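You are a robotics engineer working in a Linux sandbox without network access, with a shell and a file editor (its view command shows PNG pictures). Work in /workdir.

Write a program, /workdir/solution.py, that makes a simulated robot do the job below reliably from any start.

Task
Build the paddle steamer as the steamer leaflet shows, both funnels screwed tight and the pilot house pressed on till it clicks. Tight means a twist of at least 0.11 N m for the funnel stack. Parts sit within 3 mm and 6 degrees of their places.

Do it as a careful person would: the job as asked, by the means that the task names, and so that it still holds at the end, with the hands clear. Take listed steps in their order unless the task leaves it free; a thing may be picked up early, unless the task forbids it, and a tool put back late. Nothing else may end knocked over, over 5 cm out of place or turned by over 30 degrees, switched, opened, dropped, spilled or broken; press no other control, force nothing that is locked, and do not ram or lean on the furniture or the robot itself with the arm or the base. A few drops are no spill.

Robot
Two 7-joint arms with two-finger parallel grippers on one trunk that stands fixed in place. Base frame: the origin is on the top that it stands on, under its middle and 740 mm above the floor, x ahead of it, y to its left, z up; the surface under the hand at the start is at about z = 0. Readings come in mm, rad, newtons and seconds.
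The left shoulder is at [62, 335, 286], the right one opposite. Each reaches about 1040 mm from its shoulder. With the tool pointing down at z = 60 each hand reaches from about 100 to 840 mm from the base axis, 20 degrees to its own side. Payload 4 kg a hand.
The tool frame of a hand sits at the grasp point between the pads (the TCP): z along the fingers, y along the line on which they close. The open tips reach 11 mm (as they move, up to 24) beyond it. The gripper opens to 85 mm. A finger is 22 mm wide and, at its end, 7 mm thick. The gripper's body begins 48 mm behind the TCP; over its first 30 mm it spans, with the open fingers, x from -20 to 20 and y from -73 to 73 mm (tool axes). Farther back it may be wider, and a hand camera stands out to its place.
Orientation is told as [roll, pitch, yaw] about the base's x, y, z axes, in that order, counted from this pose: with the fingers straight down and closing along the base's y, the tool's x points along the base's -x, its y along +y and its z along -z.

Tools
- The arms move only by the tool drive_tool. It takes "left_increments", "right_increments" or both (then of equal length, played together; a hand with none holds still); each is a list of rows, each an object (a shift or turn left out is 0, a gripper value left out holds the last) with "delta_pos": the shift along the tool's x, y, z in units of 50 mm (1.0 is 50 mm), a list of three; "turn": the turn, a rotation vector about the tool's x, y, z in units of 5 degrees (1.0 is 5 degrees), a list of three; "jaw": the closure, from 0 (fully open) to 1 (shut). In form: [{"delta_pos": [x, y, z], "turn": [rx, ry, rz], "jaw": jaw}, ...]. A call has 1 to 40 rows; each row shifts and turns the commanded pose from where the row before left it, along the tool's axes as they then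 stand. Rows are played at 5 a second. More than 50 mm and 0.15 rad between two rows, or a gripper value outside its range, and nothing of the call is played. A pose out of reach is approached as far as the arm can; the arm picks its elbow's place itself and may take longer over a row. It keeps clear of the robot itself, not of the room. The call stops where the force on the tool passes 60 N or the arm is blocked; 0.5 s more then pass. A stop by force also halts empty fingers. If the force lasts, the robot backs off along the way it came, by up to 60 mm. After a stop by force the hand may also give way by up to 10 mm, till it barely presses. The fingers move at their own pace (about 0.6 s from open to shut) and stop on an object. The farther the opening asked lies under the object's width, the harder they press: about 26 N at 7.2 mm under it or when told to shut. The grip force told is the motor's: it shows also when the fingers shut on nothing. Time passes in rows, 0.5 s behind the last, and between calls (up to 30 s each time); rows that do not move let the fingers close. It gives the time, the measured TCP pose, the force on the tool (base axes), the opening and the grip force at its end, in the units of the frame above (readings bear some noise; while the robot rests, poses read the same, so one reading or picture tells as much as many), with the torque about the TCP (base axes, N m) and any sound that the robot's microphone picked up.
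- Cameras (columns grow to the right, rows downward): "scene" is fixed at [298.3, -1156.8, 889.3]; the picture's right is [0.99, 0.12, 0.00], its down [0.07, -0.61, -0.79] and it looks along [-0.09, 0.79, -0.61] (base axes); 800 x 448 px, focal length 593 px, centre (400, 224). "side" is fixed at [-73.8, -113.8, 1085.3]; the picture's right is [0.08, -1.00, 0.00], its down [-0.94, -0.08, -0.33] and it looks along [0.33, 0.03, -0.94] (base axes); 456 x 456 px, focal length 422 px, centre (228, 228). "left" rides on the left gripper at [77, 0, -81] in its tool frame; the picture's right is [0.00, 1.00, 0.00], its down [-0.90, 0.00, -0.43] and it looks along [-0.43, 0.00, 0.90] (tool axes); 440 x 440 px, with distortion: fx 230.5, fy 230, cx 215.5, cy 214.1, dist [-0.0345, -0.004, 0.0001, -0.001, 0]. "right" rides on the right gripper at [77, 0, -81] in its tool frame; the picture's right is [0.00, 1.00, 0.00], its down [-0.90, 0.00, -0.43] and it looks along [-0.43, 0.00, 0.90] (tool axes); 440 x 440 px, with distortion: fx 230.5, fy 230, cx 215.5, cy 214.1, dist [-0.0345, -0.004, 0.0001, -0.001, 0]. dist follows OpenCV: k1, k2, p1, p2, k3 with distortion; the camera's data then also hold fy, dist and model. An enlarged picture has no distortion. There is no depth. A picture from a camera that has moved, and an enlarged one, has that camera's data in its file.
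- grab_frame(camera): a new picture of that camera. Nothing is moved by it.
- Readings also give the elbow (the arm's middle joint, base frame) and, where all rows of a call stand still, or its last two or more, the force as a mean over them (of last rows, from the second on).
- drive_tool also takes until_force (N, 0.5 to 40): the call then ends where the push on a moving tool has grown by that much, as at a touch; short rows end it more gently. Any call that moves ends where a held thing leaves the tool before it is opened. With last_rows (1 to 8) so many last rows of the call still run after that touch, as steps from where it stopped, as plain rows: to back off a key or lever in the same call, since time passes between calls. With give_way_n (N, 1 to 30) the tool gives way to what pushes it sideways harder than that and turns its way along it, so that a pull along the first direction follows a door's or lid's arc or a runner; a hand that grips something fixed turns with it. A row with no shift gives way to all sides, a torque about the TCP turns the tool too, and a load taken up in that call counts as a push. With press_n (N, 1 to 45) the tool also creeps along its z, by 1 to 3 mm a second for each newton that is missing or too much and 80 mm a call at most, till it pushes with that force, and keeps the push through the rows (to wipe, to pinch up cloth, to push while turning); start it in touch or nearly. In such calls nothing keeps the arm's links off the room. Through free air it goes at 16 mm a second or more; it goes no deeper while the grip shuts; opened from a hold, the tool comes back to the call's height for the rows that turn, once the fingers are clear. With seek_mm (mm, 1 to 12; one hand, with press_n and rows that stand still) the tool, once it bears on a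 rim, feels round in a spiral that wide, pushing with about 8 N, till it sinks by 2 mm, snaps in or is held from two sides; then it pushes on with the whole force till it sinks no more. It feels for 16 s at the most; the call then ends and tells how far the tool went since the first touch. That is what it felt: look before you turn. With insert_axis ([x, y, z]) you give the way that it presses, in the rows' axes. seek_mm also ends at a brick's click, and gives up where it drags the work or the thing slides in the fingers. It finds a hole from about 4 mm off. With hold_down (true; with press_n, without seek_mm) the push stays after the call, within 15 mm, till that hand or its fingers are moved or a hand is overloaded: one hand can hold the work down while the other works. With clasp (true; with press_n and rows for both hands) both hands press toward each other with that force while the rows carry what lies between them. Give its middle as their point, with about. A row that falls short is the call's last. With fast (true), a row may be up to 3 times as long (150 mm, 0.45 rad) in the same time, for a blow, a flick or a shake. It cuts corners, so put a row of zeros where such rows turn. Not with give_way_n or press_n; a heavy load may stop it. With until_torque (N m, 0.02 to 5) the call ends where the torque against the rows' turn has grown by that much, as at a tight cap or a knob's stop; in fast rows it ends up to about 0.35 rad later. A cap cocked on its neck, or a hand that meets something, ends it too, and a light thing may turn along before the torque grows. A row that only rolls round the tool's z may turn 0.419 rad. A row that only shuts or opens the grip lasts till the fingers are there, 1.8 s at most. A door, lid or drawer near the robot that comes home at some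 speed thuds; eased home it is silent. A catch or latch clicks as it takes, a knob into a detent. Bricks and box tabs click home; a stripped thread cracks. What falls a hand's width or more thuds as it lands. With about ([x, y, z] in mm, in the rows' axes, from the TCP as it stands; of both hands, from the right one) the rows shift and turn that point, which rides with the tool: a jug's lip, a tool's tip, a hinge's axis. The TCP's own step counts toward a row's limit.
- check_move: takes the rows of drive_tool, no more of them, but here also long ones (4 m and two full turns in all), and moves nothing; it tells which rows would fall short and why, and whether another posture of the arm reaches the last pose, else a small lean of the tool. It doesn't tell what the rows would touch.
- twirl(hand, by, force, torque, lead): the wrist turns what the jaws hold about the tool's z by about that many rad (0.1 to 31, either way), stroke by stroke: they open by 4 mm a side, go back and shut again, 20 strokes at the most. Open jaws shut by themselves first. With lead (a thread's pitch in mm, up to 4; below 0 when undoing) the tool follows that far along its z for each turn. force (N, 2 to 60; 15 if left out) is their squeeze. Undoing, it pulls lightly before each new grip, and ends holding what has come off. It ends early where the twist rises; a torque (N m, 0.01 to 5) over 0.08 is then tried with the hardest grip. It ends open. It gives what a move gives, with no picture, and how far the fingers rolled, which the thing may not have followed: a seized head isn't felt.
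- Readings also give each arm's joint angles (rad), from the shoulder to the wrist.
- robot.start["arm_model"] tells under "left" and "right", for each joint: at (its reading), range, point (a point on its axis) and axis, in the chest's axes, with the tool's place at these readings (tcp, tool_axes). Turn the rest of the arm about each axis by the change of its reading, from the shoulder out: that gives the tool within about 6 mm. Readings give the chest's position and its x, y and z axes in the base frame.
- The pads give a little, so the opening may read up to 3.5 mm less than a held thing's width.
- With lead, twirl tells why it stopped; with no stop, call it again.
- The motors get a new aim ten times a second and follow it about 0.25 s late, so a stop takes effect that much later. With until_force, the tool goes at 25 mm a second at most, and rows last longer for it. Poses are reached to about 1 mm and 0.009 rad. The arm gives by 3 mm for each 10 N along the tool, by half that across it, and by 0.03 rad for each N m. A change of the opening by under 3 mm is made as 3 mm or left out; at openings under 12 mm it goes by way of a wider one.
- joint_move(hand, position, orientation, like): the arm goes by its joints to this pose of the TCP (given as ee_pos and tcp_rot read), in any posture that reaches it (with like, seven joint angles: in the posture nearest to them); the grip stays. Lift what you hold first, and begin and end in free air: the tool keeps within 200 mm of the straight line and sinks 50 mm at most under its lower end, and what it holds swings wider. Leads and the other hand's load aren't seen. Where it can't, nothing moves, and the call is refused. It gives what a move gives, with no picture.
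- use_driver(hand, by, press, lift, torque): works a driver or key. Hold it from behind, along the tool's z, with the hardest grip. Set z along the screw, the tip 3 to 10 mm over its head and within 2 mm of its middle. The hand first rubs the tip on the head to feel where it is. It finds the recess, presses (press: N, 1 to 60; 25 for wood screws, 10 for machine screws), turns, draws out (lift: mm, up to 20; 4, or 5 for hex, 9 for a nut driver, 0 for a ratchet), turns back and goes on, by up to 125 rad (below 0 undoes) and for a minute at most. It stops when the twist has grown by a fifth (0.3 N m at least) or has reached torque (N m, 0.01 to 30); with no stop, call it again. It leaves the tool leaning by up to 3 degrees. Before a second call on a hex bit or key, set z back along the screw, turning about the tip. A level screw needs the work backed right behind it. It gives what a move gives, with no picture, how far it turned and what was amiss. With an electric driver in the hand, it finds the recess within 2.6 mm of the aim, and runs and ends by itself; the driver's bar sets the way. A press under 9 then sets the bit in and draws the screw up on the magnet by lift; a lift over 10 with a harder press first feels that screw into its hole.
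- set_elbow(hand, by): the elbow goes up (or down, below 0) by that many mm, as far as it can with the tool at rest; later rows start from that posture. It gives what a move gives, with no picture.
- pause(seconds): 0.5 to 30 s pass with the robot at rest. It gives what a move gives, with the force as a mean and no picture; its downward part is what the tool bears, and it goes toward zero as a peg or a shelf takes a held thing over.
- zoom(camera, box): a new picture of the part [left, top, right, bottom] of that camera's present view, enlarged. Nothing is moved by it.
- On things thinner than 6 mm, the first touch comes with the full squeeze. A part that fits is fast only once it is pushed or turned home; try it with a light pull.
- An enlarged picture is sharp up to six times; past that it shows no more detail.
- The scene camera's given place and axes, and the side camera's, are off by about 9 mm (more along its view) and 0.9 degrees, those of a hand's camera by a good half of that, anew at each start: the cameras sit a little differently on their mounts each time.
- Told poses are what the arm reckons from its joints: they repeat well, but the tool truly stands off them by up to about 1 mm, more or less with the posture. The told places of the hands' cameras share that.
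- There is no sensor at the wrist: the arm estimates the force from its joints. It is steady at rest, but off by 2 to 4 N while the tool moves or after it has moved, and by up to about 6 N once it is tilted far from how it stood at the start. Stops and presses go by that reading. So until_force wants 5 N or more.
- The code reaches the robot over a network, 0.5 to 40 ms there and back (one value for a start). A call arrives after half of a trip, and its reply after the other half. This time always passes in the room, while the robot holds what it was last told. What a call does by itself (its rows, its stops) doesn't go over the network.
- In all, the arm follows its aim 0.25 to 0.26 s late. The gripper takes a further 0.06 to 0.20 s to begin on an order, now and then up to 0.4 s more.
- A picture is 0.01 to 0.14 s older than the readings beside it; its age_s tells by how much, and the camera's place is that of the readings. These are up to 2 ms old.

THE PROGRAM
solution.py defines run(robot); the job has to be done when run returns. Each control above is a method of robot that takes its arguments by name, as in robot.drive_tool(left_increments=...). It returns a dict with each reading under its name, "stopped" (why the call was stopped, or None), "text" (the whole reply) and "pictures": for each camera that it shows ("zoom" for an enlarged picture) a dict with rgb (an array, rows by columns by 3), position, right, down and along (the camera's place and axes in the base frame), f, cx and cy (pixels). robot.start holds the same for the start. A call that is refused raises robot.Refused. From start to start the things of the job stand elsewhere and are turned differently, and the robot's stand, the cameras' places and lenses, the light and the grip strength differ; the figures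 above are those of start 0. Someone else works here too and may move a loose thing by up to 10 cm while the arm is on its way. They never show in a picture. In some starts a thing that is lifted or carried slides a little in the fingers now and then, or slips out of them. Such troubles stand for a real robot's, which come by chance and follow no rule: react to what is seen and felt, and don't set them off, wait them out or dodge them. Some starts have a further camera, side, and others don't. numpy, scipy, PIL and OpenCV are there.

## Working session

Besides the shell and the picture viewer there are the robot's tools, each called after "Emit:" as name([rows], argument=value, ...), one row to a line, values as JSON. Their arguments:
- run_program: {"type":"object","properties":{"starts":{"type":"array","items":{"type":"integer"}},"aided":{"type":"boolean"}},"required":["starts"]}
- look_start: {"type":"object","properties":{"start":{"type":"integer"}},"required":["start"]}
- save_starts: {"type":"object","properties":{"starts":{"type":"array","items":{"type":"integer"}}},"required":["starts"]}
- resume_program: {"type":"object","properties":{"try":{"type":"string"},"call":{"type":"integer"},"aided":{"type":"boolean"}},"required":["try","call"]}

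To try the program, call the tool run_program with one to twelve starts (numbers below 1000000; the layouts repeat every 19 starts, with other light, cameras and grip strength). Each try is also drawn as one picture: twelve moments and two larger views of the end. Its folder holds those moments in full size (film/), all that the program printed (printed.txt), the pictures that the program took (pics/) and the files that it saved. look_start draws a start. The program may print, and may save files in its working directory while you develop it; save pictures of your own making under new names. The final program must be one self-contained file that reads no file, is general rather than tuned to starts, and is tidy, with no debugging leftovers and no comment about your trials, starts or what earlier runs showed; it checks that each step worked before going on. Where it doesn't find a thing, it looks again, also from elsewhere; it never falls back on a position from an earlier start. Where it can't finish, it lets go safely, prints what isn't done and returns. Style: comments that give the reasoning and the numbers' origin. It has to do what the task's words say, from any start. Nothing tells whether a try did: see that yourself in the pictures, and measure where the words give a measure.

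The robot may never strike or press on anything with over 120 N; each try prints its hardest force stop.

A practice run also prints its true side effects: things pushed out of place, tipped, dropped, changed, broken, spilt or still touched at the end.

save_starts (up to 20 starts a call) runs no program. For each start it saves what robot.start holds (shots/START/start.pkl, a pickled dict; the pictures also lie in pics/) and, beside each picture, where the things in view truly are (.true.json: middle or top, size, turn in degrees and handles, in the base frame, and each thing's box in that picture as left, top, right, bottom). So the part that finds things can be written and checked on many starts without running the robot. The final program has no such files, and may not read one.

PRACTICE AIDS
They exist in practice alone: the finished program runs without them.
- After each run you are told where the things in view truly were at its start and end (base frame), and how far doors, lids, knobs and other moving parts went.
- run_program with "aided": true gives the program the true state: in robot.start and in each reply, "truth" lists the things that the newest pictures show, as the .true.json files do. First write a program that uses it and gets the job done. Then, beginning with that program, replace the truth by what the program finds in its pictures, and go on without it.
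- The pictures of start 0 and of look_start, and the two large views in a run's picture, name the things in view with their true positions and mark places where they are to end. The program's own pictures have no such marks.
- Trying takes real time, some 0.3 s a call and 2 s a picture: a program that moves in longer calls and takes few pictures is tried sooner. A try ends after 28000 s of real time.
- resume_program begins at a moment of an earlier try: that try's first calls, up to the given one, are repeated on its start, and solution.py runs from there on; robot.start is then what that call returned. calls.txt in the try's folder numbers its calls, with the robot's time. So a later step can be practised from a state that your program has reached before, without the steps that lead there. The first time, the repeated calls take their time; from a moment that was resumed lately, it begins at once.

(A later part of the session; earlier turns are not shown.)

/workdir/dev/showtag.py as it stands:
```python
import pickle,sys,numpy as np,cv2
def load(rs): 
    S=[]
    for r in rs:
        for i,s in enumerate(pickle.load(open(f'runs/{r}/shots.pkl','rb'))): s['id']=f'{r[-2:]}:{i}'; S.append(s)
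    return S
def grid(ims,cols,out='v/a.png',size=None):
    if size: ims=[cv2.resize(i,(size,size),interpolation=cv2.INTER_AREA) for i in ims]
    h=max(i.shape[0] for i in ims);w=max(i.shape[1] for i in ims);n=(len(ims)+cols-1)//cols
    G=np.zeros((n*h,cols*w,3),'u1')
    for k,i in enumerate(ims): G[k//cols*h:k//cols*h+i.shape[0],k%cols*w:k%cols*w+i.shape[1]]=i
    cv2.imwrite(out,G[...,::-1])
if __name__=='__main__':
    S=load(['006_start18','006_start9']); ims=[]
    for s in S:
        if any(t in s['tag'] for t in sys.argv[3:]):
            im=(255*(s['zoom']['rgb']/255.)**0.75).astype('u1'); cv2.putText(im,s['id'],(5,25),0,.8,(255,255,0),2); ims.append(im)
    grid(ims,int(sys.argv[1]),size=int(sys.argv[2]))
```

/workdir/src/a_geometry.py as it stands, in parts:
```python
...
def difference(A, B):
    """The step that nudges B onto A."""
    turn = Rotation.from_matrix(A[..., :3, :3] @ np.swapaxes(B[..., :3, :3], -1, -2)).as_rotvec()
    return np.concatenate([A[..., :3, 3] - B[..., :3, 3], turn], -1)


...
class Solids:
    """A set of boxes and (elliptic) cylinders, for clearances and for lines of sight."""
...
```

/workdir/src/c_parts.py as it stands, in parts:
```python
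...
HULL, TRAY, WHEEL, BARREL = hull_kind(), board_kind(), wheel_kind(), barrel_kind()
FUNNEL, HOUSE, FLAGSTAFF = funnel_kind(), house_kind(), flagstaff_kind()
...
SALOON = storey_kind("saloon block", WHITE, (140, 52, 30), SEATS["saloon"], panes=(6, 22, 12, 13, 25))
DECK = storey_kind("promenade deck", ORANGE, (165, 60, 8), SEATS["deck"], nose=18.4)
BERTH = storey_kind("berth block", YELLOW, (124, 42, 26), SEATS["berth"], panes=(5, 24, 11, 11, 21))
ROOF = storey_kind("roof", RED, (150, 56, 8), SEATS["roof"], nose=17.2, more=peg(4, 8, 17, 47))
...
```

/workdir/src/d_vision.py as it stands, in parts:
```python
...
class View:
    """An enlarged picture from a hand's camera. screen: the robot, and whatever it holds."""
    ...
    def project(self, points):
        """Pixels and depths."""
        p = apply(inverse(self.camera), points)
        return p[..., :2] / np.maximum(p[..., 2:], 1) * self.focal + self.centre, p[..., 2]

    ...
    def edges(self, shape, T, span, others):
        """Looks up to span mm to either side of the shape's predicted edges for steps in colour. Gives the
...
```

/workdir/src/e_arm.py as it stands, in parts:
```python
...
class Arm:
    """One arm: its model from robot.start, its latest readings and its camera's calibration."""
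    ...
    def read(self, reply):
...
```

Emit:
run_program(starts=[0,2])

```text
start 0: the program ran to its end; ended at 157 s after 87 calls; force stops 0; side effects: none; picture: runs/010_start0/film.png
truly, at the start (base frame, mm): steamer hull middle [313.0, -46.0, 54.0], turned -171.0 degrees; saloon block middle [179.0, 346.0, 24.0], turned -79.0 degrees; promenade deck middle [300.0, 271.0, 21.0], turned -93.0 degrees; berth block middle [211.0, -451.0, 22.0], turned -110.0 degrees; steamer roof middle [313.0, -361.0, 26.0], turned -95.0 degrees; paddle wheel middle [419.0, 279.0, 33.0], turned 34.0 degrees; toy barrel middle [330.0, 400.0, 24.0], turned -171.0 degrees; toy barrel middle [201.0, 228.0, 24.0], turned -26.0 degrees; toy flagstaff middle [328.0, -252.0, 44.0], turned -172.0 degrees; funnel stack middle [274.0, -229.0, 20.0], turned 165.0 degrees; funnel stack middle [436.0, -267.0, 21.0], turned 160.0 degrees; pilot house middle [346.0, -515.0, 14.0], turned -161.0 degrees; tower leaflet middle [604.0, -275.0, 133.0], turned -90.0 degrees; steamer leaflet middle [604.0, 185.0, 133.0], turned -90.0 degrees; fittings board middle [319.0, -357.0, 9.0], turned -95.0 degrees; long notched log middle [477.0, -751.0, 145.0], turned -90.0 degrees
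truly, at the end (base frame, mm): steamer hull middle [313.0, -46.0, 54.0], turned -171.0 degrees; saloon block middle [179.0, 346.0, 24.0], turned -79.0 degrees; promenade deck middle [300.0, 271.0, 21.0], turned -93.0 degrees; berth block middle [211.0, -451.0, 22.0], turned -110.0 degrees; steamer roof middle [313.0, -361.0, 26.0], turned -95.0 degrees; paddle wheel middle [419.0, 279.0, 33.0], turned 34.0 degrees; toy barrel middle [330.0, 400.0, 24.0], turned -171.0 degrees; toy barrel middle [228.0, -77.0, 35.0], turned -87.0 degrees; toy flagstaff middle [328.0, -252.0, 44.0], turned -172.0 degrees; funnel stack middle [274.0, -229.0, 20.0], turned 165.0 degrees; funnel stack middle [436.0, -267.0, 21.0], turned 160.0 degrees; pilot house middle [346.0, -515.0, 14.0], turned -161.0 degrees; fittings board middle [319.0, -357.0, 9.0], turned -95.0 degrees; deck board middle [305.0, 274.0, 9.0], turned -93.0 degrees; tower leaflet middle [604.0, -275.0, 133.0], turned -90.0 degrees
Not done: the barrel stuck 5.5 mm over its seat
Traceback (most recent call last):
  File "solution.py", line 1836, in run
    try: _run(robot)
         ~~~~^^^^^^^
  File "solution.py", line 1751, in run
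    builder.rise(arm)
    ~~~~~~~~~~~~^^^^^
  File "solution.py", line 1376, in rise
    raise Trouble(f"the {arm.name} hand was stopped on its way up: {reply['stopped']}")
<run_path>.Trouble: the left hand was stopped on its way up: stopped in row 4 (left hand): the held thing left the tool; the commanded pose is now the measured one

start 2: the program ran to its end; ended at 177 s after 106 calls; force stops 0; side effects: boat barrel is still touched; picture: runs/010_start2/film.png
truly, at the start (base frame, mm): steamer hull middle [266.0, 126.0, 54.0], turned 30.0 degrees; saloon block middle [180.0, 443.0, 24.0], turned -36.0 degrees; promenade deck middle [315.0, 426.0, 21.0], turned -90.0 degrees; berth block middle [191.0, -100.0, 22.0], turned 131.0 degrees; steamer roof middle [223.0, -223.0, 23.0], turned -5.0 degrees; paddle wheel middle [424.0, 550.0, 33.0], turned 46.0 degrees; toy barrel middle [385.0, 437.0, 24.0], turned -95.0 degrees; toy barrel middle [294.0, 541.0, 24.0], turned 129.0 degrees; toy flagstaff middle [279.0, -67.0, 44.0], turned 41.0 degrees; funnel stack middle [422.0, -151.0, 21.0], turned 161.0 degrees; funnel stack middle [330.0, -305.0, 21.0], turned 134.0 degrees; pilot house middle [362.0, -189.0, 24.0], turned -71.0 degrees; steamer leaflet middle [584.0, 386.0, 133.0], turned -90.0 degrees; tower leaflet middle [604.0, -75.0, 133.0], turned -90.0 degrees; deck board middle [320.0, 429.0, 9.0], turned -90.0 degrees; fittings board middle [299.0, -184.0, 9.0], turned -90.0 degrees
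truly, at the end (base frame, mm): steamer hull middle [266.0, 126.0, 54.0], turned 30.0 degrees; saloon block middle [180.0, 443.0, 24.0], turned -36.0 degrees; promenade deck middle [315.0, 426.0, 21.0], turned -90.0 degrees; berth block middle [191.0, -100.0, 22.0], turned 131.0 degrees; steamer roof middle [223.0, -223.0, 23.0], turned -5.0 degrees; paddle wheel middle [424.0, 550.0, 33.0], turned 46.0 degrees; toy barrel middle [350.0, 193.0, 33.0], turned -95.0 degrees; toy barrel middle [295.0, 541.0, 151.0], turned 130.0 degrees; toy flagstaff middle [279.0, -67.0, 44.0], turned 41.0 degrees; funnel stack middle [422.0, -151.0, 21.0], turned 161.0 degrees; funnel stack middle [330.0, -305.0, 21.0], turned 134.0 degrees; pilot house middle [362.0, -189.0, 24.0], turned -71.0 degrees; deck board middle [320.0, 429.0, 9.0], turned -90.0 degrees; steamer leaflet middle [584.0, 386.0, 133.0], turned -90.0 degrees
truly, parts that move: mitre lock knob turns from 0 (shut) to 120 (open) degrees: -0 at the start, -0 to -0 on the way, -0 at the end
Not done: the barrel is not in the hand as it should be
```

```bash
cd /workdir; grep -v '~' runs/010_start0/log.txt | cut -c1-330 | sed -n '1,6p;/calibrate/p' ; grep -v '~' runs/010_start0/log.txt | grep -E 'fit HULL v.*span16|find ' | cut -c1-200; sed -n '/# build_in/,$p' runs/010_start0/log.txt | cut -c1-300 | head -90
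```

```text
   1    1.4 > drive_tool l 2  [508.3  71.7 354.3] tilt0 gap85.0 F[1.4 0.9 1.7] M[-0.04  0.08 -0.09] err[-0.2  0.5  0.   0.   0.   0. ]  | left joints allow a turn about the tool's z of: [0.698, -6.109]
   2    2.4 > drive_tool r 2  [ 435.9 -393.6  308.1] tilt0 gap85.0 F[ 0.   0.6 -1.2] M[ 0.01  0.   -0.04] err[-0.1   0.3   0.3   0.   -0.23  0.  ]  | right joints allow a turn about the tool's z of: [1.222, -5.934]
   3   10.1 > joint_move r 0  [ 303.  -329.2  758.3] tilt60 gap85.0 F[-0.4 -1.6  0.5] M[ 0.11 -0.04  0.37]   | 
   4   17.1 > joint_move l 0  [330.4 410.5 370.1] tilt0 gap85.0 F[0.7 0.5 0.7] M[ 0.06  0.07 -0.03]   | 
   7   19.4 > joint_move l 0  [330.  270.  369.6] tilt0 gap85.0 F[-0.1  0.4  0.2] M[-0.09 -0.07 -0.1 ]   | 
  10   21.4 > joint_move l 0  [330.  129.9 369.7] tilt0 gap85.0 F[-0.6  1.   2. ] M[-0.17 -0.14 -0.13]   | 
  22   30.5 # calibrate right ..
  38   61.9 # calibrate left ..
  22   30.5  e6 find HULL [308.1 -43.7  59.1] [307.9 -43.6   5. ] zyz[ -14.7    0.2 -156.3]
  38   61.9  e7 fit HULL v12-23 span16 moved[ 3.75 -3.19 -0.08 -0.11  0.1   0.04] share 0.93 [ 2.17 -2.31  5.49  0.56  0.13  0.2 ]
  38   61.9  e14 find HULL [311.8 -47.4  54. ] [311.7 -47.5  -0.1] zyz[ 64.2   0.1 124.7]
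  57   91.7  e15 fit HULL v24-35 span16 moved[ 1.71  2.64  0.23 -0.01  0.03  0.01] share 0.94 [ 0.41  3.5   7.53 -0.16  0.26  0.31]
  57   91.7 e22 find HULL [311.8 -47.4  54. ] [311.7 -47.5  -0.1] zyz[ 50.4   0.1 138.5]
  57   91.7 e35 find SALOON [175.7 347.8  21.5] [175.4 348.    6.5] zyz[-31.9   1.5 -47.8]
  57   91.7 e42 find DECK [298.4 271.2  19.6] [298.3 271.2  15.6] zyz[ -9.    2.3 -84.3]
  57   91.7 e55 find BERTH [ 209.9 -451.9   22.8] [ 209.6 -451.8    9.8] zyz[  -5.8    1.7 -104.4]
  57   91.7 e62 find ROOF [ 312.6 -361.9   26.6] [ 312.4 -362.    18.2] zyz[  22.5    1.2 -116.9]
  57   91.7 e72 find WHEEL [419.7 280.2  32.1] [419.7 280.2  32.1] zyz[ -30.     0.2 -115.7]
  57   91.7 e85 find TRAY [304.7 271.9   9.1] [304.7 271.9   0.1] zyz[-81.6   0.1 -11.7]
  57   91.7 e98 find TRAY [ 317.8 -358.6    9.9] [ 317.8 -358.6    0.9] zyz[-159.7    0.    65.2]
  57   91.7 e102 find HOUSE [ 344.7 -514.9   15.9] [ 339.9 -500.7   15.3] zyz[-71.2  87.8 179.3]
  57   91.7 e109 find FUNNEL [ 434.5 -267.8   21.6] [ 421.8 -291.1   20.4] zyz[  61.3   87.3 -180. ]
  57   91.7 e116 find FUNNEL [ 272.8 -230.5   20.8] [ 267.9 -256.6   21.1] zyz[ 79.4  90.5 180. ]
  57   91.7 e120 find BARREL [199.5 226.5  18.6] [199.5 226.5  18.6] zyz[-127.2    3.4  148. ]
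  57   91.7 e124 find BARREL [330.8 400.2  23.2] [330.8 400.2  23.2] zyz[143.1   1.3  61. ]
  57   91.7 e137 find FLAGSTAFF [ 327.3 -253.2   45.8] [ 318.9 -254.5   10.9] zyz[ 46.4   0.2 142.1]
  57   91.7 # build_in BARREL [106.   16.   33.5] zyz[0. 0. 0.]
  57   91.7  # plan BARREL@[200. 227.  19.] [106.   16.   33.5] zyz[0. 0. 0.]
  57   91.7  = plan plan left cost 7.4 w22.4 tip[-1.8  0.  -2. ] tilt30 direct cpu1
  57   91.7  # reach BARREL@[200. 227.  19.] plan left cost 7.4 w22.4 tip[-1.8  0.  -2. ] tilt30 direct
  58  125.9   > joint_move l 0  [208.5 229.  211.6] tilt27 gap85.0 F[ 0.5 -1.3 -0.7] M[ 0.29 -0.02 -0.2 ]   | 
  59  127.3   > joint_move l 0  [208.1 229.1 151.4] tilt27 gap85.0 F[-1.2 -2.3  1.9] M[ 0.25 -0.29 -0.14]   | 
  60  127.3   e138 fit BARREL v36-36 span6 moved[ 0.47  3.01  5.77 -0.51  1.94 -0.69] share 0.79 merit 1.17 8:0.82 9:0.09
  61  131.1   > drive_tool l 16 {'until_force': 12.0} [210.1 232.5  72.3] tilt29 gap38.4 F[0.  0.5 0.8] M[ 0.05 -0.17  0.02] err[ 0.66  0.18  0.54  0.15 -0.37  0.11]  | left joints allow a turn about the tool's z of: [2.443, -6.283]
  62  131.1   e139 fit BARREL v37-37 span3 moved[ 1.38  0.61 -1.07 -0.97 -1.44 -0.58] share 0.99 merit 1.45 8:0.94 9:0.55
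  62  131.1   e140 fit BARREL v36-37 span1 moved[ 0.08 -0.01 -0.38 -0.13 -0.24 -0.4 ] share 0.99 merit 1.43 8:0.92 9:0.47
  63  132.0   > drive_tool l 1  [209.9 233.4  72.7] tilt28 gap38.4 F[-0.6  0.  -1. ] M[ 0.03 -0.12 -0.05] err[-0.5   0.28  0.4   0.06  0.02 -0.24]  | left joints allow a turn about the tool's z of: [2.269, -6.283]
  64  133.9   > drive_tool l 7 {'until_force': 12.0} [209.8 232.2  40.9] tilt28 gap38.4 F[ 0.5 -0.5  1.4] M[ 0.04 -0.15 -0.21] err[-0.6  -0.92 -0.83  0.    0.18  0.28]  | left joints allow a turn about the tool's z of: [2.269, -6.283]
  65  133.9   e141 fit BARREL v38-38 span3 moved[ 0.02  0.16  1.39  0.21 -1.21 -0.11] share 0.99 merit 1.45 8:0.94 9:0.64
  65  133.9   e142 fit BARREL v36-38 span1 moved[-0.01  0.03 -0.51  0.09  0.48 -0.23] share 0.96 merit 1.41 8:0.93 9:0.48
  66  134.7   > drive_tool l 1  [210.9 234.2  41.2] tilt27 gap38.4 F[1.4 0.1 1.4] M[ 0.1   0.02 -0.12] err[ 0.72  1.05  0.3  -0.13 -0.19  0.04]  | left joints allow a turn about the tool's z of: [2.269, -6.283]
  67  135.4   > drive_tool l 1 {'until_force': 12.0} [209.8 233.1  42.5] tilt27 gap38.4 F[ 1.7 -0.1  0.1] M[ 0.19  0.1  -0.1 ] err[-0.38 -0.05 -0.23 -0.17 -0.08 -0.02]  | left joints allow a turn about the tool's z of: [2.269, -6.283]
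  67  135.4  = reach True cpu0
  67  135.4  # grasp left BARREL@[201. 230.  24.] 22.40
  68  136.4   > drive_tool l 1  [209.8 233.   43.5] tilt27 gap22.3 F[ 1.6 -1.  -0.1] M[ 0.21  0.09 -0.24]   | left joints allow a turn about the tool's z of: [2.269, -6.283]
  69  137.7  > drive_tool l 4  [210.4 232.6  58. ] tilt27 gap22.3 F[-1.3  0.3 -0.9] M[ 0.01 -0.13 -0.13] err[ 0.6 -0.4 -0.5  0.   0.   0. ]  | left joints allow a turn about the tool's z of: [2.269, -6.283]
  70  139.4  > drive_tool l 6  [210.3 232.2 171.5] tilt27 gap22.3 F[-0.1 -1.2  1.2] M[ 0.18 -0.37 -0.22] err[-0.1  -0.4   0.16  0.14  0.23  0.01]  | left joints allow a turn about the tool's z of: [2.618, -5.934]
  70  139.4  # check_grip left
  71  139.4   e143 fit BARREL v39-39 span2 moved[-0.47  1.18  0.76  0.24 -0.91 -0.05] share 0.96 merit 1.37 8:0.83 9:0.60
  71  139.4  # fit_on left [106.   16.   33.5] zyz[0. 0. 0.]
  72  142.7   > joint_move l 0  [217.9 -75.  169.5] tilt31 gap22.3 F[-1.3 -2.1  1.3] M[ 0.35 -0.31 -0.22]   | 
  73  144.2   > joint_move l 0  [ 266.7 -135.4  168.7] tilt31 gap22.3 F[-1.8 -2.   1.6] M[ 0.35 -0.35 -0.22]   | 
  75  144.2   e144 fit HULL v40-41 span6 moved[ 1.35  2.75 -0.05  0.08 -0.08 -0.18] share 0.91 merit 1.39 2:0.96
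  76  145.7   > joint_move l 0  [217.9 -74.6 170. ] tilt31 gap22.3 F[2.4 0.2 0.1] M[ 0.    0.18 -0.36]   | 
  76  145.7   # check_grip left
  77  145.7    e145 fit BARREL v42-42 span2 moved[0.46 0.03 0.28 0.5  0.31 0.31] share 0.99 merit 1.44 8:0.93 9:0.50
  78  145.7   e146 fit HULL v40-41 span2 moved[0.   0.02 0.01 0.   0.   0.01] share 0.91 merit 1.39 2:0.96
  79  150.8   > drive_tool l 22 {'until_force': 12.0} [219.3 -72.   62.6] tilt31 gap22.3 F[-0.6 -1.5  1.1] M[ 0.24 -0.2  -0.12] err[ 0.46 -0.71  0.66  0.07  0.1   0.11]  | left joints allow a turn about the tool's z of: [2.443, -5.76]
  79  150.8   # check_grip left
  80  150.8    e147 fit BARREL v44-44 span2 moved[-0.97 -0.19  0.95 -0.33  3.06  0.76] share 0.93 merit 1.38 8:0.91 9:0.75
  81  150.8   e148 fit HULL v40-41 span2 moved[-0. -0. -0. -0. -0. -0.] share 0.91 merit 1.39 2:0.96
  81  150.8   # land left [219.  -71.3  59.5] zyz[-138.1  151.6 -175.1]
  82  151.8    > drive_tool l 2  [218.8 -71.8  59.9] tilt28 gap22.3 F[ 0.7 -1.5  0.1] M[ 0.23 -0.04 -0.24] err[-0.15 -0.48  0.41  0.12 -0.22  0.03]  | left joints allow a turn about the tool's z of: [2.618, -5.76]
  83  152.5    > drive_tool l 1  [218.8 -70.8  59.9] tilt28 gap22.3 F[ 0.2 -1.3  0.3] M[ 0.33 -0.1  -0.17] err[-0.15  0.52  0.41  0.05 -0.13  0.03]  | left joints allow a turn about the tool's z of: [2.618, -5.76]
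  84  153.3    > drive_tool l 1  [219.  -71.8  58.9] tilt28 gap22.3 F[-0.1 -0.5  0.2] M[ 0.09 -0.06 -0.02] err[ 0.05 -0.48 -0.59  0.12 -0.22  0.03]  | left joints allow a turn about the tool's z of: [2.618, -5.76]
  85  154.0    > drive_tool l 1  [218.7 -70.4  59.9] tilt29 gap22.3 F[-0.4 -1.3  0.2] M[ 0.23 -0.3  -0.19] err[-0.25  0.92  0.41 -0.49  0.26  0.02]  | left joints allow a turn about the tool's z of: [2.443, -5.76]
  85  154.0   # feel_down left [219.  -71.3  51. ] zyz[-138.1  151.6 -175.1] 5.50 -1.50
  86  155.9    > drive_tool l 11 {'until_force': 8.0} [219.1 -71.6  56.5] tilt28 gap22.3 F[-1.5  0.5 -0.2] M[-0.01 -0.3  -0.17] err[ 0.15 -0.28  7.01  0.09 -0.1  -0.  ] stopped in row 7 (left hand): the force on the tool changed by as much as was asked; the commanded pose now lies on the row's line,
  86  155.9   = feel_down 5.51 cpu0
  86  155.9   !! fit_on Trouble the barrel stuck 5.5 mm over its seat
  87  157.1 > drive_tool l 6  [219.6 -71.9 122. ] tilt28 gap0.0 F[ 0.1 -0.2  1.3] M[ 0.17 -0.06 -0.21] err[  0.5   -0.3  -46.88   0.03  -0.12   0.03] stopped in row 4 (left hand): the held thing left the tool; the commanded pose is now the measured one | left joints allow a turn about the tool's z o
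  87  157.1 Traceback (most recent call last):
  File "solution.py", line 1836, in run
    try: _run(robot)
         ~~~~^^^^^^^
  File "solution.py", line 1751, in run
    builder.rise(arm)
    ~~~~~~~~~~~~^^^^^
  File "solution.py", line 1376, in rise
    raise Trouble(f"the {arm.name} hand was stopped on its way up: {reply['stopped']}")
<run_path>.Trouble: the left hand was stopped on its way up: stopped in row 4 (left hand): the held thing left the tool; the commanded pose is now the measured one

  87  157.1 keys ['t', 'stopped', 'chest axes', 'stopped in row 7 (left hand)', 'chest position', 'pictures', 'text', 'stopped in row 4 (left hand)'] cpu 64.566943621
```

```bash
cd /workdir; cat >> dev/lib.py <<'E'
KS=dict(HULL=HULL, TRAY=TRAY, WHEEL=WHEEL, BARREL=BARREL, FUNNEL=FUNNEL, HOUSE=HOUSE, FLAGSTAFF=FLAGSTAFF, SALOON=SALOON, DECK=DECK, BERTH=BERTH, ROOF=ROOF)
def dd(A,B): return (difference(A,B)*[1,1,1,57.3,57.3,57.3]).round(2)
class Run:
    def __init__(s,name):
        s.dir=sorted(glob.glob(f'/workdir/runs/*{name}'))[-1];d=pickle.load(open(s.dir+'/events.pkl','rb'));s.V,s.E=d['views'],d['events']
        s.files=sorted(glob.glob(s.dir+'/pics/*_zoom.png'),key=lambda f:int(os.path.basename(f).split('_')[0]));s.n=int(s.dir.split('start')[1])
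        st=pickle.load(open(f'/workdir/shots/{s.n%19}/start.pkl','rb'));s.arms={h:Arm(st,h) for h in ('left','right')};s.cache={}
        for e in s.E:
            for h,(c,b) in e['cal'].items(): s.arms[h].camera_error,s.arms[h].balance=c,b
    def view(s,i):
        if i not in s.cache:
            d=s.V[i];a=s.arms[d['arm']];a.tool=d['tool'];s.cache[i]=View(a,dict(d['picture'],rgb=cv2.imread(s.files[i])[...,::-1].copy()),Solids(*d['screen']))
        return s.cache[i]
    def args(s,k):
        e=s.E[k]
        return KS[e['kind']].shape,e['T'],[s.view(i) for i in e['views']],e['span'],Solids(*e['others']),e['prior'],e['ground'] and Solids(*e['ground'])
    def draw(s,k,which=None,T=None,z=1):
        e=s.E[k];out=[]
        for i in (e['views'] if which is None else np.array(e['views'])[which]):
            v=s.view(i);im=(255*(v.rgb/255.)**.75).astype('u1');im=cv2.resize(im,None,fx=z,fy=z,interpolation=2)
            if 'find' in e: items=[(KS[n].shape,P,Solids()) for n,P in e['known']]+([(KS[e['find']].shape,e['out'],Solids())] if e['out'] is not None else [])
            else: items=[(KS[e['kind']].shape,e['out'][0] if T is None else T,Solids(*e['others']))]
            for sh,P,o in items:
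                m=v.edges(sh,P,1,o)
                if m is None: continue
                for u,off,w,sc in zip(v.project(m[0])[0],m[2],m[3],m[4]): cv2.circle(im,tuple(int(x) for x in ((u+.5)*z-.5)*16),16,(0,255,255) if abs(off)<max(sc,.4) and w>.2 else (255,0,255),-1,cv2.LINE_AA,4)
            cv2.putText(im,f'e{k} v{i}',(4,16),0,.55,(255,255,0),1);out.append(im)
        return out
E
cat > dev/ev.py <<'E'
# usage: ev.py cols run e12 e13:-1 v44 [run2 ...]
exec(open('/workdir/dev/lib.py').read())
ims=[]
for a in sys.argv[2:]:
    if 'start' in a: R=Run(a)
    elif a[0]=='e': k,*w=a[1:].split(':');ims+=R.draw(int(k),[int(x) for x in w] or None)
    else: ims.append((255*(R.view(int(a[1:])).rgb/255.)**.75).astype('u1'))
grid(ims,int(sys.argv[1]),size=int(os.environ.get('S',0)) or None)
E
python3 dev/ev.py 4 010_start0 e143 e145 e147 v45 e141 e144 v43; sed -n '/# build_in/,$p' runs/010_start2/log.txt | sed 's/ | left joints.*//' | grep -v joint_move | cut -c1-260 | sed -n '14,70p'
```

```text
  66  127.4  # grasp left BARREL@[386. 435.  25.] 22.40
  67  128.6   > drive_tool l 1  [386.5 434.7  42.6] tilt1 gap22.0 F[-1.3 -0.3  0.7] M[-0.02  0.01  0.13]  
  68  129.9  > drive_tool l 4  [387.  435.   58.2] tilt1 gap22.0 F[-0.8 -0.1 -0.1] M[-0.08 -0.04  0.07] err[ 0.5   0.3   0.6  -0.03 -0.16 -0.06] 
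  69  131.6  > drive_tool l 6  [386.7 434.6 169.5] tilt1 gap22.0 F[-2.6 -1.  -0.3] M[-0.03 -0.37  0.09] err[-0.3  -0.4  -0.12  0.    0.    0.  ] 
  69  131.6  # check_grip left
  70  131.6   e143 fit BARREL v39-39 span2 moved[ 0.31  0.37 -0.24 -0.51 -0.69  0.  ] share 0.65 merit 0.90 8:0.47 9:0.84
  70  131.6  # fit_on left [106.   16.   33.5] zyz[0. 0. 0.]
  74  135.6   e144 fit HULL v40-41 span6 moved[ 1.85 -1.85  0.16 -0.07  0.08  0.04] share 0.98 merit 1.46 2:0.97
  75  137.1   # check_grip left
  76  137.1    e145 fit BARREL v42-42 span2 moved[ 0.83 -1.32 -0.96  0.33  0.15 -0.  ] share 0.66 merit 0.92 8:0.47 9:0.94
  77  137.1   e146 fit HULL v40-41 span2 moved[ 0.  0. -0.  0.  0. -0.] share 0.98 merit 1.46 2:0.97
  78  142.1   > drive_tool l 22 {'until_force': 12.0} [351.5 191.6  64.1] tilt1 gap22.0 F[ 0.8 -2.   0.5] M[0.22 0.11 0.06] err[ 0.86  0.37  0.58  0.23  0.12 -0.02] 
  78  142.1   # check_grip left
  79  142.1    e147 fit BARREL v44-44 span2 moved[-0.07  0.18  0.42  0.1   0.    0.  ] share 0.71 merit 0.99 8:0.52 9:0.99
  80  142.1   e148 fit HULL v40-41 span2 moved[-0. -0. -0.  0. -0. -0.] share 0.98 merit 1.46 2:0.97
  80  142.1   # land left [350.7 191.1  61.1] zyz[150.9 179.3  31.3]
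  81  143.1    > drive_tool l 2  [351.1 191.5  60.8] tilt0 gap22.0 F[-0.8 -0.9  1.2] M[ 0.05 -0.02  0.15] err[ 0.39  0.42 -0.3  -0.03 -0.28 -0.07] 
  82  143.8    > drive_tool l 1  [350.8 190.7  62. ] tilt1 gap22.0 F[-1.5 -0.6  0.9] M[ 0.   -0.18  0.14] err[ 0.09 -0.38  0.9  -0.46  0.    0.04] 
  83  144.5    > drive_tool l 1  [350.1 191.3  60.9] tilt1 gap22.0 F[-1.   0.9 -0.4] M[-0.26 -0.19  0.1 ] err[-0.61  0.22 -0.2   0.33  0.12 -0.07] 
  84  145.2    > drive_tool l 1  [350.8 190.5  60.8] tilt1 gap22.0 F[-1.1 -0.4  0.3] M[-0.05 -0.14  0.04] err[ 0.09 -0.58 -0.3   0.33  0.12  0.04] 
  84  145.2   # feel_down left [350.7 191.1  52.6] zyz[150.9 179.3  31.3] 5.50 -1.50
  85  147.7    > drive_tool l 10 {'until_force': 8.0} [351.2 192.   52.7] tilt1 gap22.0 F[-1.3  0.4  4.9] M[0.02 0.06 0.19] err[ 0.49  0.92  1.6  -0.33  0.01  0.04] 
  85  147.7   = feel_down 0.10 cpu0
  85  147.7  = fit_on [106.   16.   33.5] zyz[-135.    0.    0.] cpu0
  85  147.7  # let_go left
  86  149.3   > drive_tool l 1  [351.1 192.1  52.7] tilt1 gap38.8 F[-0.2  0.  -0.1] M[-0.02  0.04  0.18]  
  86  149.3  # inspect left BARREL@[352. 191.  34.] [106.   16.   33.5] zyz[-135.    0.    0.]
  87  151.0   > drive_tool l 6  [350.6 191.9 158.5] tilt1 gap38.8 F[-0.5 -0.6 -1.5] M[-0.09 -0.03  0.1 ] err[-0.5  -0.2  -0.76 -0.02 -0.08 -0.  ] 
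  92  159.8   e149 fit HULL v46-48 span4 moved[ 0.45  0.18  0.38 -0.03 -0.12  0.01] share 0.96 merit 1.45 2:0.99 4:0.82
  92  159.8   e150 fit BARREL v46-48 span4 moved[-1.29  2.91  1.12  2.63  0.85  0.  ] share 0.73 merit 1.05 8:0.66 9:0.56
  92  159.8  = inspect [ 0.32  3.17  1.13  0.05 -0.01  0.  ] cpu0
  92  159.8 # build_in BARREL [106.  -16.   33.5] zyz[0. 0. 0.]
  92  159.8  # plan BARREL@[297. 537.  23.] [106.  -16.   33.5] zyz[0. 0. 0.]
  92  159.8  = plan plan left cost 4.8 w22.4 tip[ 0.  0. -5.] tilt0 direct cpu1
  92  159.8  # reach BARREL@[297. 537.  23.] plan left cost 4.8 w22.4 tip[ 0.  0. -5.] tilt0 direct
  95  164.4   e151 fit BARREL v49-49 span6 moved[-0.64  2.13  2.3   1.11  2.68  0.17] share 0.52 merit 0.90 8:0.75 9:0.82
  96  168.6   > drive_tool l 18 {'until_force': 12.0} [295.8 539.3  71.7] tilt1 gap38.8 F[-0.1 -0.1  0.2] M[-0.09  0.02  0.15] err[-0.43  0.05 -0.7   0.04 -0.23 -0.02] 
  97  168.6   e152 fit BARREL v50-50 span3 moved[ 0.16  0.1   0.45 -0.48 -0.78 -0.14] share 0.86 merit 1.27 8:0.82 9:0.87
  97  168.6   e153 fit BARREL v49-50 span1 moved[-0.02  0.01 -0.06  0.24  0.26 -0.02] share 0.71 merit 1.10 8:0.78 9:0.85
  98  169.4   > drive_tool l 1  [297.  539.8  71.8] tilt0 gap38.8 F[-1.4  0.6 -0.6] M[-0.22 -0.2   0.07] err[ 0.81  0.37  0.1  -0.11 -0.04 -0.25] 
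  99  171.1   > drive_tool l 6 {'until_force': 12.0} [296.1 538.4  44. ] tilt0 gap38.8 F[-0.8 -1.1  0.3] M[-0.03  0.06  0.09] err[-0.09 -1.03  0.05 -0.    0.31 -0.02] 
 100  171.1   e154 fit BARREL v51-51 span3 moved[-0.18  0.18 -0.34 -0.98 -0.68  0.09] share 0.85 merit 1.29 8:0.87 9:0.88
 100  171.1   e155 fit BARREL v49-51 span1 moved[-0.02  0.04 -0.01  0.37  0.24 -0.17] share 0.76 merit 1.15 8:0.81 9:0.50
 101  171.9   > drive_tool l 1  [295.6 540.8  44.4] tilt1 gap38.8 F[-0.8 -0.7 -0.8] M[-0.06  0.    0.07] err[-0.24  0.94  0.4   0.05 -0.17  0.06] 
 102  172.7   > drive_tool l 1 {'until_force': 12.0} [295.7 539.1  43. ] tilt1 gap38.8 F[ 0.5 -1.4 -1.2] M[-0.01  0.13  0.09] err[-0.14 -0.76 -0.6  -0.02 -0.07  0.06] 
 102  172.7  = reach True cpu0
 102  172.7  # grasp left BARREL@[296. 540.  25.] 22.40
 103  173.8   > drive_tool l 1  [296.7 540.   44.2] tilt1 gap22.0 F[ 0.  -0.5  0.2] M[0.02 0.   0.07]  
 104  175.1  > drive_tool l 4  [296.2 539.8  58.6] tilt1 gap22.0 F[-0.7 -1.3  0.5] M[-0.06 -0.01  0.  ] err[-0.5  -0.2  -0.6  -0.06  0.1  -0.  ] 
 105  176.8  > drive_tool l 6  [296.1 539.8 171.5] tilt1 gap22.0 F[-2.  -0.3  0.5] M[-0.1 -0.3  0.1] err[-0.1   0.    0.1   0.16 -0.03  0.  ] 
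 105  176.8  # check_grip left
 106  176.8   e156 fit BARREL v52-52 span2 moved[ 1.09  0.88  0.3   0.37 -0.74  0.01] share 0.44 merit 0.00 8:0.31 9:0.98
 106  176.8   e157 fit BARREL v52-52 span5 moved[ -9.53  16.49  26.19 -27.64 -17.69  -1.  ] share 0.40 merit 0.00 8:0.18 9:0.41
 106  176.8   e158 fit BARREL v52-52 span10 moved[ -9.91  17.29  27.06 -27.3  -17.84  -0.31] share 0.49 merit 0.00 8:0.25 9:0.45
 106  176.8   !! check_grip Trouble the barrel is not in the hand as it should be
 106  176.8 keys ['t', 'chest position', 'chest axes', 'text', 'pictures', 'stopped'] cpu 65.684165831
```

View /workdir/v/a.png

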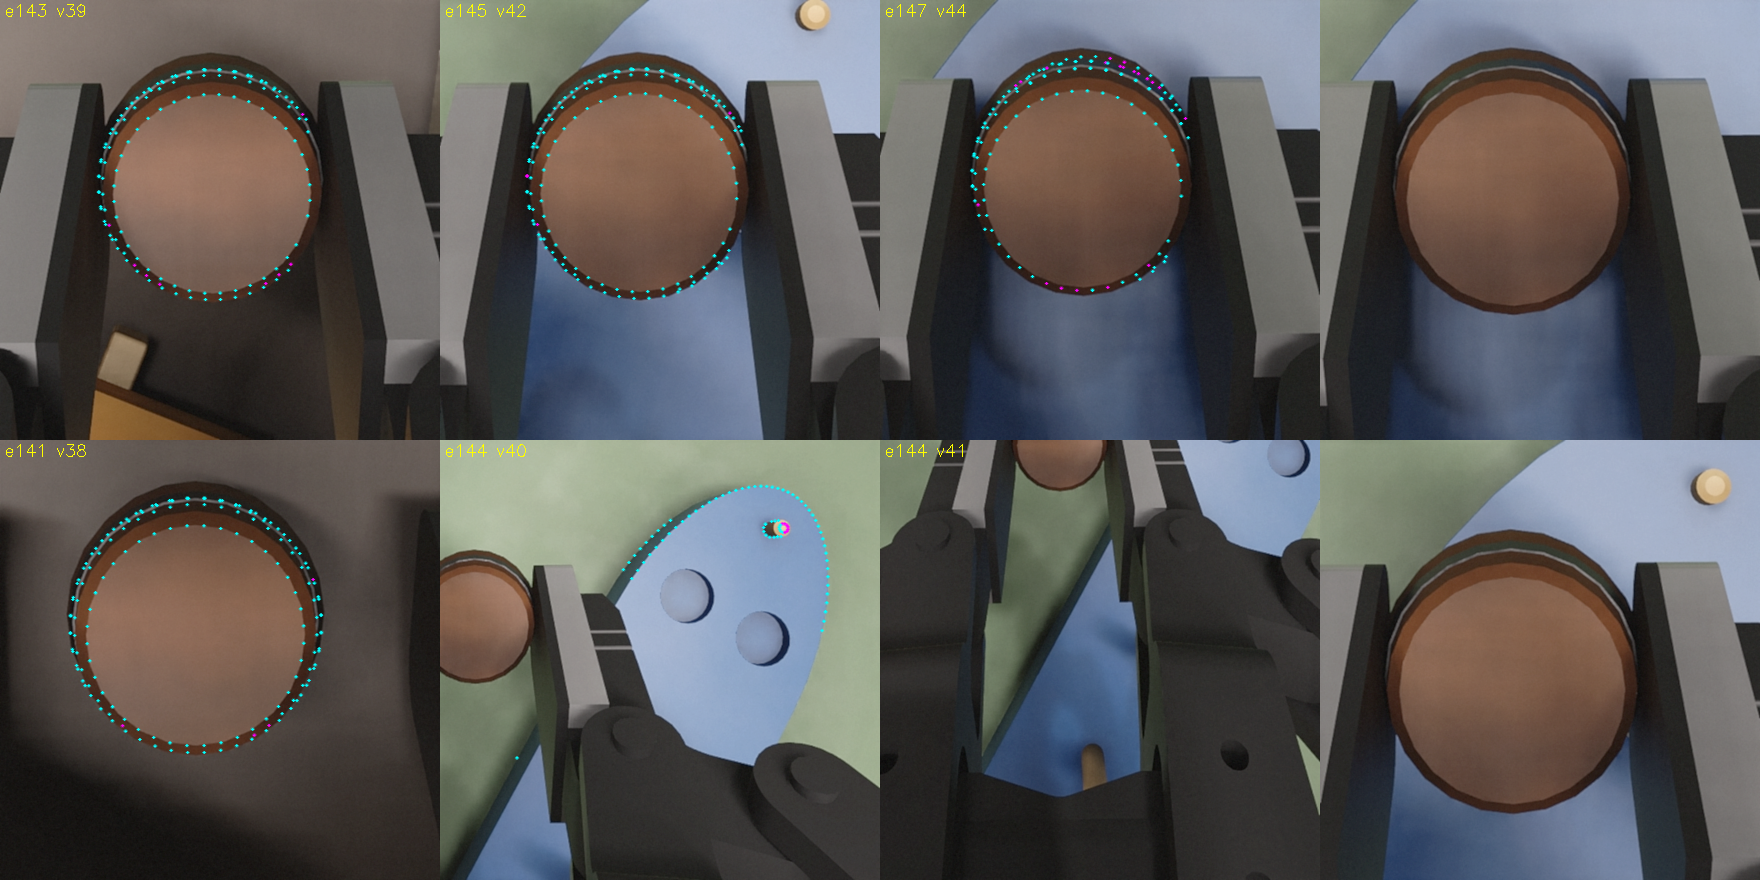

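```bash
cd /workdir; cat > solution.py <<'E'
import numpy as np
np.set_printoptions(precision=2,suppress=True,linewidth=200)
def run(robot):
    f=open('log.txt','w',buffering=1)
    def d(rows,**k):
        r=robot.drive_tool(left_increments=[{'delta_pos':[x/50 for x in v]} for v in rows],**k);return r
    def P(r): return np.array(r['left_ee_pos'])
    r=d([[0,0,-20]]);p0=P(r);print(r['text'],file=f)
    print('zero',*[(P(d([[0,0,0]]))-p0).round(1) for _ in range(6)],file=f)
    print('pause',*[(P(robot.pause(seconds=1))-p0).round(1) for _ in range(3)],file=f)
    for ax in range(3):
        for s in (.2,-.2):
            print('ax',ax,s,*[(P(d([np.eye(3)[ax]*s]))-p0).round(1) for _ in range(10)],file=f)
    for k in range(2):
        print('outback',*[(P(d([[0,0,-4],[0,0,4]]))-p0).round(1) for _ in range(8)],file=f)
    print('outback x',*[(P(d([[4,0,0],[-4,0,0]]))-p0).round(1) for _ in range(8)],file=f)
    print('outback -x',*[(P(d([[-4,0,0],[4,0,0]]))-p0).round(1) for _ in range(8)],file=f)
    print('outback slow',*[(P(d([[0,0,-4]]+[[0,0,.5]]*8))-p0).round(1) for _ in range(8)],file=f)
    print('outback+zeros',*[(P(d([[0,0,-4],[0,0,4]]+[[0,0,0]]*4))-p0).round(1) for _ in range(8)],file=f)
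    for k in range(3):
        print('down',*[(P(d([[0,0,1]]))-p0).round(1) for _ in range(10)],file=f);d([[0,0,-10]])
E
```

```text
(no output)
```

Emit:
resume_program(try="010_start2", call=84)

```text
start 2: the program ran to its end; ended at 282 s after 151 calls; force stops 0; side effects: boat barrel is still touched; picture: runs/011_start2/film.png
truly, at the start (base frame, mm): steamer hull middle [266.0, 126.0, 54.0], turned 30.0 degrees; saloon block middle [180.0, 443.0, 24.0], turned -36.0 degrees; promenade deck middle [315.0, 426.0, 21.0], turned -90.0 degrees; berth block middle [191.0, -100.0, 22.0], turned 131.0 degrees; steamer roof middle [223.0, -223.0, 23.0], turned -5.0 degrees; paddle wheel middle [424.0, 550.0, 33.0], turned 46.0 degrees; toy barrel middle [385.0, 437.0, 24.0], turned -95.0 degrees; toy barrel middle [294.0, 541.0, 24.0], turned 129.0 degrees; toy flagstaff middle [279.0, -67.0, 44.0], turned 41.0 degrees; funnel stack middle [422.0, -151.0, 21.0], turned 161.0 degrees; funnel stack middle [330.0, -305.0, 21.0], turned 134.0 degrees; pilot house middle [362.0, -189.0, 24.0], turned -71.0 degrees; steamer leaflet middle [584.0, 386.0, 133.0], turned -90.0 degrees; tower leaflet middle [604.0, -75.0, 133.0], turned -90.0 degrees; deck board middle [320.0, 429.0, 9.0], turned -90.0 degrees; fittings board middle [299.0, -184.0, 9.0], turned -90.0 degrees
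truly, at the end (base frame, mm): steamer hull middle [266.0, 126.0, 54.0], turned 30.0 degrees; saloon block middle [180.0, 443.0, 24.0], turned -36.0 degrees; promenade deck middle [315.0, 426.0, 21.0], turned -90.0 degrees; berth block middle [191.0, -100.0, 22.0], turned 131.0 degrees; steamer roof middle [223.0, -223.0, 23.0], turned -5.0 degrees; paddle wheel middle [424.0, 550.0, 33.0], turned 46.0 degrees; toy barrel middle [351.0, 192.0, 61.0], turned -95.0 degrees; toy barrel middle [294.0, 541.0, 24.0], turned 129.0 degrees; toy flagstaff middle [279.0, -67.0, 44.0], turned 41.0 degrees; funnel stack middle [422.0, -151.0, 21.0], turned 161.0 degrees; funnel stack middle [330.0, -305.0, 21.0], turned 134.0 degrees; pilot house middle [362.0, -189.0, 24.0], turned -71.0 degrees; deck board middle [320.0, 429.0, 9.0], turned -90.0 degrees; steamer leaflet middle [584.0, 386.0, 133.0], turned -90.0 degrees; tower leaflet middle [604.0, -75.0, 133.0], turned -90.0 degrees; fittings board middle [299.0, -184.0, 9.0], turned -90.0 degrees
truly, parts that move: mitre lock knob turns from 0 (shut) to 120 (open) degrees: -0 at the start, -0 to -0 on the way, -0 at the end
```

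```bash
cd /workdir; cat $(ls -d runs/011*)/log.txt | sed 's/  */ /g'
```

```text
t: 145.9
left_ee_pos: [351.0, 191.3, 81.3]
left_tcp_rot: [0.005, -0.014, 2.087]
left_force: [-0.6, -0.3, -0.5]
left_moment: [0.01, -0.05, 0.16]
left_finger_gap: 22.0
left_finger_force: 25.7
left_joint angles: [0.422, 0.436, -0.03, 2.21, 0.035, 0.51, 0.574]
left_elbow: [224.1, 262.0, 667.0]
right_ee_pos: [302.7, -328.4, 758.1]
right_tcp_rot: [0.0, 1.044, -3.142]
right_force: [0.6, 0.5, 0.2]
right_moment: [-0.19, 0.11, 0.03]
right_finger_gap: 85.2
right_finger_force: 0.1
right_joint angles: [0.0, -0.503, -0.002, 1.105, 0.002, 1.496, -0.002]
right_elbow: [-142.9, -336.0, 654.8]
left joints allow a turn about the tool's z of: [3.665, -4.887]
chest position: [-0.1, 0.2, 285.8]
chest axes: [[1.0, 0.0, 0.0], [0.0, 1.0, 0.0], [0.0, 0.0, 1.0]]
zero [-0.2 0. -0.4] [-0.2 0. -0.4] [-0.2 0. -0.3] [-0.2 0. -0.3] [-0.2 0. -0.3] [-0.2 0. -0.3]
pause [-0.2 0. -0.3] [-0.2 0. -0.3] [-0.2 0. -0.3]
ax 0 0.2 [ 0.8 -0.7 -0.3] [ 0.8 -0.6 -0.3] [ 0.8 -0.7 -0.3] [ 0.8 -0.7 -0.3] [ 0.8 -0.7 -0.3] [ 1.2 -1.2 -0.7] [ 1.2 -1.2 -0.7] [ 1.3 -1.2 -0.6] [ 1.3 -1.2 -0.6] [ 1. -2.2 -0.7]
ax 0 -0.2 [ 1. -2.2 -0.7] [ 1. -2.2 -0.7] [ 1. -2.2 -0.7] [ 1. -2.2 -0.7] [ 1.6 -1.4 -0.7] [ 0.8 -0.6 -0.8] [ 0.8 -0.6 -0.7] [ 0.7 -0.5 -0.8] [ 0.7 -0.5 -0.8] [ 0.7 -0.5 -0.7]
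ax 1 0.2 [ 0.7 -0.5 -0.7] [ 0.7 -0.5 -0.7] [ 0.7 -0.5 -0.7] [-0.9 -0.9 -0.7] [-0.8 -0.9 -0.7] [-0.9 -0.9 -0.7] [-0.9 -0.9 -0.7] [-0.9 -0.9 -0.7] [-0.9 -0.9 -0.7] [-1.5 -1.5 -0.9]
ax 1 -0.2 [-1.4 -1.5 -0.8] [-1.4 -1.5 -0.9] [-0.7 -0.8 -1. ] [-0.8 -0.8 -1. ] [-0.7 -0.8 -1. ] [-0.8 -0.8 -1. ] [-0.8 -0.8 -1. ] [-0.7 -0.8 -1. ] [ 0.6 -0.7 -0.9] [ 0.5 -0.7 -0.9]
ax 2 0.2 [ 0.6 -0.7 -0.8] [ 0.6 -0.7 -0.9] [ 0.6 -0.7 -0.9] [ 0.6 -0.7 -0.9] [ 0.6 -0.7 -0.9] [ 0.6 -0.8 -2.1] [ 0.6 -0.8 -2. ] [ 0.6 -0.8 -2. ] [ 0.6 -0.8 -2. ] [ 0.6 -0.8 -2. ]
ax 2 -0.2 [ 0.6 -0.8 -2. ] [ 0.6 -0.8 -2. ] [ 0.6 -0.8 -2. ] [ 0.6 -0.8 -2. ] [ 0.6 -0.8 -2. ] [ 0.7 -0.8 -0.8] [ 0.7 -0.8 -1. ] [ 0.7 -0.8 -1. ] [ 0.7 -0.8 -1. ] [ 0.7 -0.8 -1. ]
outback [ 0.2 -0.5 -0.3] [ 0.1 -0.4 -0.3] [-0.1 -0.3 -0.2] [ 0.5 -0.9 0. ] [ 0.3 -0.7 -0.2] [ 0.5 -0.8 -0.5] [ 0.4 -0.7 -1.1] [ 0.4 -0.7 -0.8]
outback [ 0.1 -0.5 -0.9] [ 0.5 -0.7 -1. ] [ 0.4 -0.8 -0.3] [ 0.8 -1. -0.8] [ 0.5 -0.9 -0.5] [ 0.2 -0.7 -0.3] [ 0.6 -1. -0.5] [ 0.3 -0.9 -0.7]
outback x [ 0.1 -0.3 -0.9] [ 0. -0.4 -0.8] [ 0.6 -0.5 -0.7] [ 0.5 -0.2 -0.8] [ 0.3 -0.2 -0.7] [ 0.3 -0.4 -0.5] [ 0.1 -0.4 -0.6] [-0.2 -0.3 -0.7]
outback -x [ 0.3 -0.3 -0.8] [ 0.2 0.1 -0.7] [ 0.9 -0.2 -1. ] [ 0.9 -0.4 -0.8] [ 0.6 -0.4 -0.6] [ 0.5 -0.2 -1. ] [ 0.3 -0.7 -0.1] [ 0.4 -0.7 -0.5]
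outback slow [ 0.4 -0.6 0. ] [ 0.4 -0.6 -0.3] [ 0.4 -0.3 -0.9] [ 0.7 -0.5 -0.8] [ 0.5 -0.2 0.1] [ 0.6 -0.3 -0.3] [ 0.2 -0.4 -0.7] [ 0.2 -0.4 -0.6]
outback+zeros [ 0.3 -0.6 -0.1] [ 0.4 -0.6 -0.1] [ 0.4 -0.6 -0.2] [ 0.5 -0.6 -0.2] [ 0.4 -0.5 -0.4] [ 0.2 -0.4 0. ] [ 0.4 -0.5 -0.2] [ 0.5 -0.5 -0.8]
down [ 0.6 -0.3 -1.8] [ 0.3 -0.2 -3.1] [ 0.5 -0.3 -2.9] [ 0.4 -0.2 -3.9] [ 0.5 -0.1 -5.1] [ 0.1 -0.3 -6.1] [ 0.2 -0.1 -7.5] [ 0.2 -0.1 -8.4] [ 0.3 0.1 -9.6] [ -0.2 -0.1 -10.7]
down [ 0.2 -0.1 -2. ] [-0.1 -0.1 -2.9] [ 0.1 -0.2 -2.8] [ 0. 0.1 -3.9] [ 0.4 -0.3 -5.2] [ 0.6 -0.2 -6.7] [ 0.3 -0.2 -7.4] [ 0.1 -0.3 -8.7] [ 0.2 -0.1 -9.8] [ 0.1 -0.1 -11. ]
down [ 0.5 -0.4 -1.4] [ 0.4 -0.5 -2.7] [ 0.2 -0.4 -3.7] [ 0.1 -0.2 -4.9] [ 0.2 -0.3 -5.9] [ 0.3 -0.4 -7. ] [ 0.2 -0.4 -6.9] [ 0.1 -0.4 -7.8] [ 0.4 -0.4 -9.4] [ 0.2 -0.7 -10.8]
```

```bash
cd /workdir; grep -o 'stopped in row 7.*' runs/010_start0/log.txt; cat > solution.py <<'E'
import numpy as np
np.set_printoptions(precision=2,suppress=True,linewidth=200)
def run(robot):
    f=open('log.txt','w',buffering=1)
    def d(rows,**k):
        r=robot.drive_tool(left_increments=[{'delta_pos':[x/50 for x in v]} for v in rows],**k);return r
    def P(r): return np.array(r['left_ee_pos'])
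    def S(tag,r): print(tag,r['t'],P(r),r['left_force'],r['left_finger_gap'],[l for l in r['text'].split('\n') if not l.startswith(('left','right','t:','chest'))],file=f)
    from scipy.spatial.transform import Rotation as Ro
    def to(r,p):
        R=Ro.from_euler('xyz',r['left_tcp_rot']).as_matrix()@np.diag([-1,1,-1.]);return d([R.T@(np.array(p)-P(r))])
    r=d([[0,0,0]])
    for off in ((3,0),(0,-3),(-2.5,0),(0,2.5)):
        r=to(r,[*P(r)[:2],62]);r=to(r,[350.8+off[0],191.5+off[1],61]);S('at',r)
        r=d([[0,0,1]]*10,until_force=8);S('touch',r)
        r=d([[0,0,0]]*3,press_n=10,seek_mm=5);S('seek',r)
        r=d([[0,0,0]]*2);S('after',r)
E
```

```text
stopped in row 7 (left hand): the force on the tool changed by as much as was asked; the commanded pose now lies on the row's line, as far along as the tool got | left joints allow a turn about the tool's z of: [2.618, -5.76] / stopped in row 7 (left hand): the force on the tool changed by as much as was asked; the commanded pose now lies on the row's line, as far along as the tool got
stopped in row 7 (left hand)', 'chest position', 'pictures', 'text', 'stopped in row 4 (left hand)'] cpu 64.566943621
```

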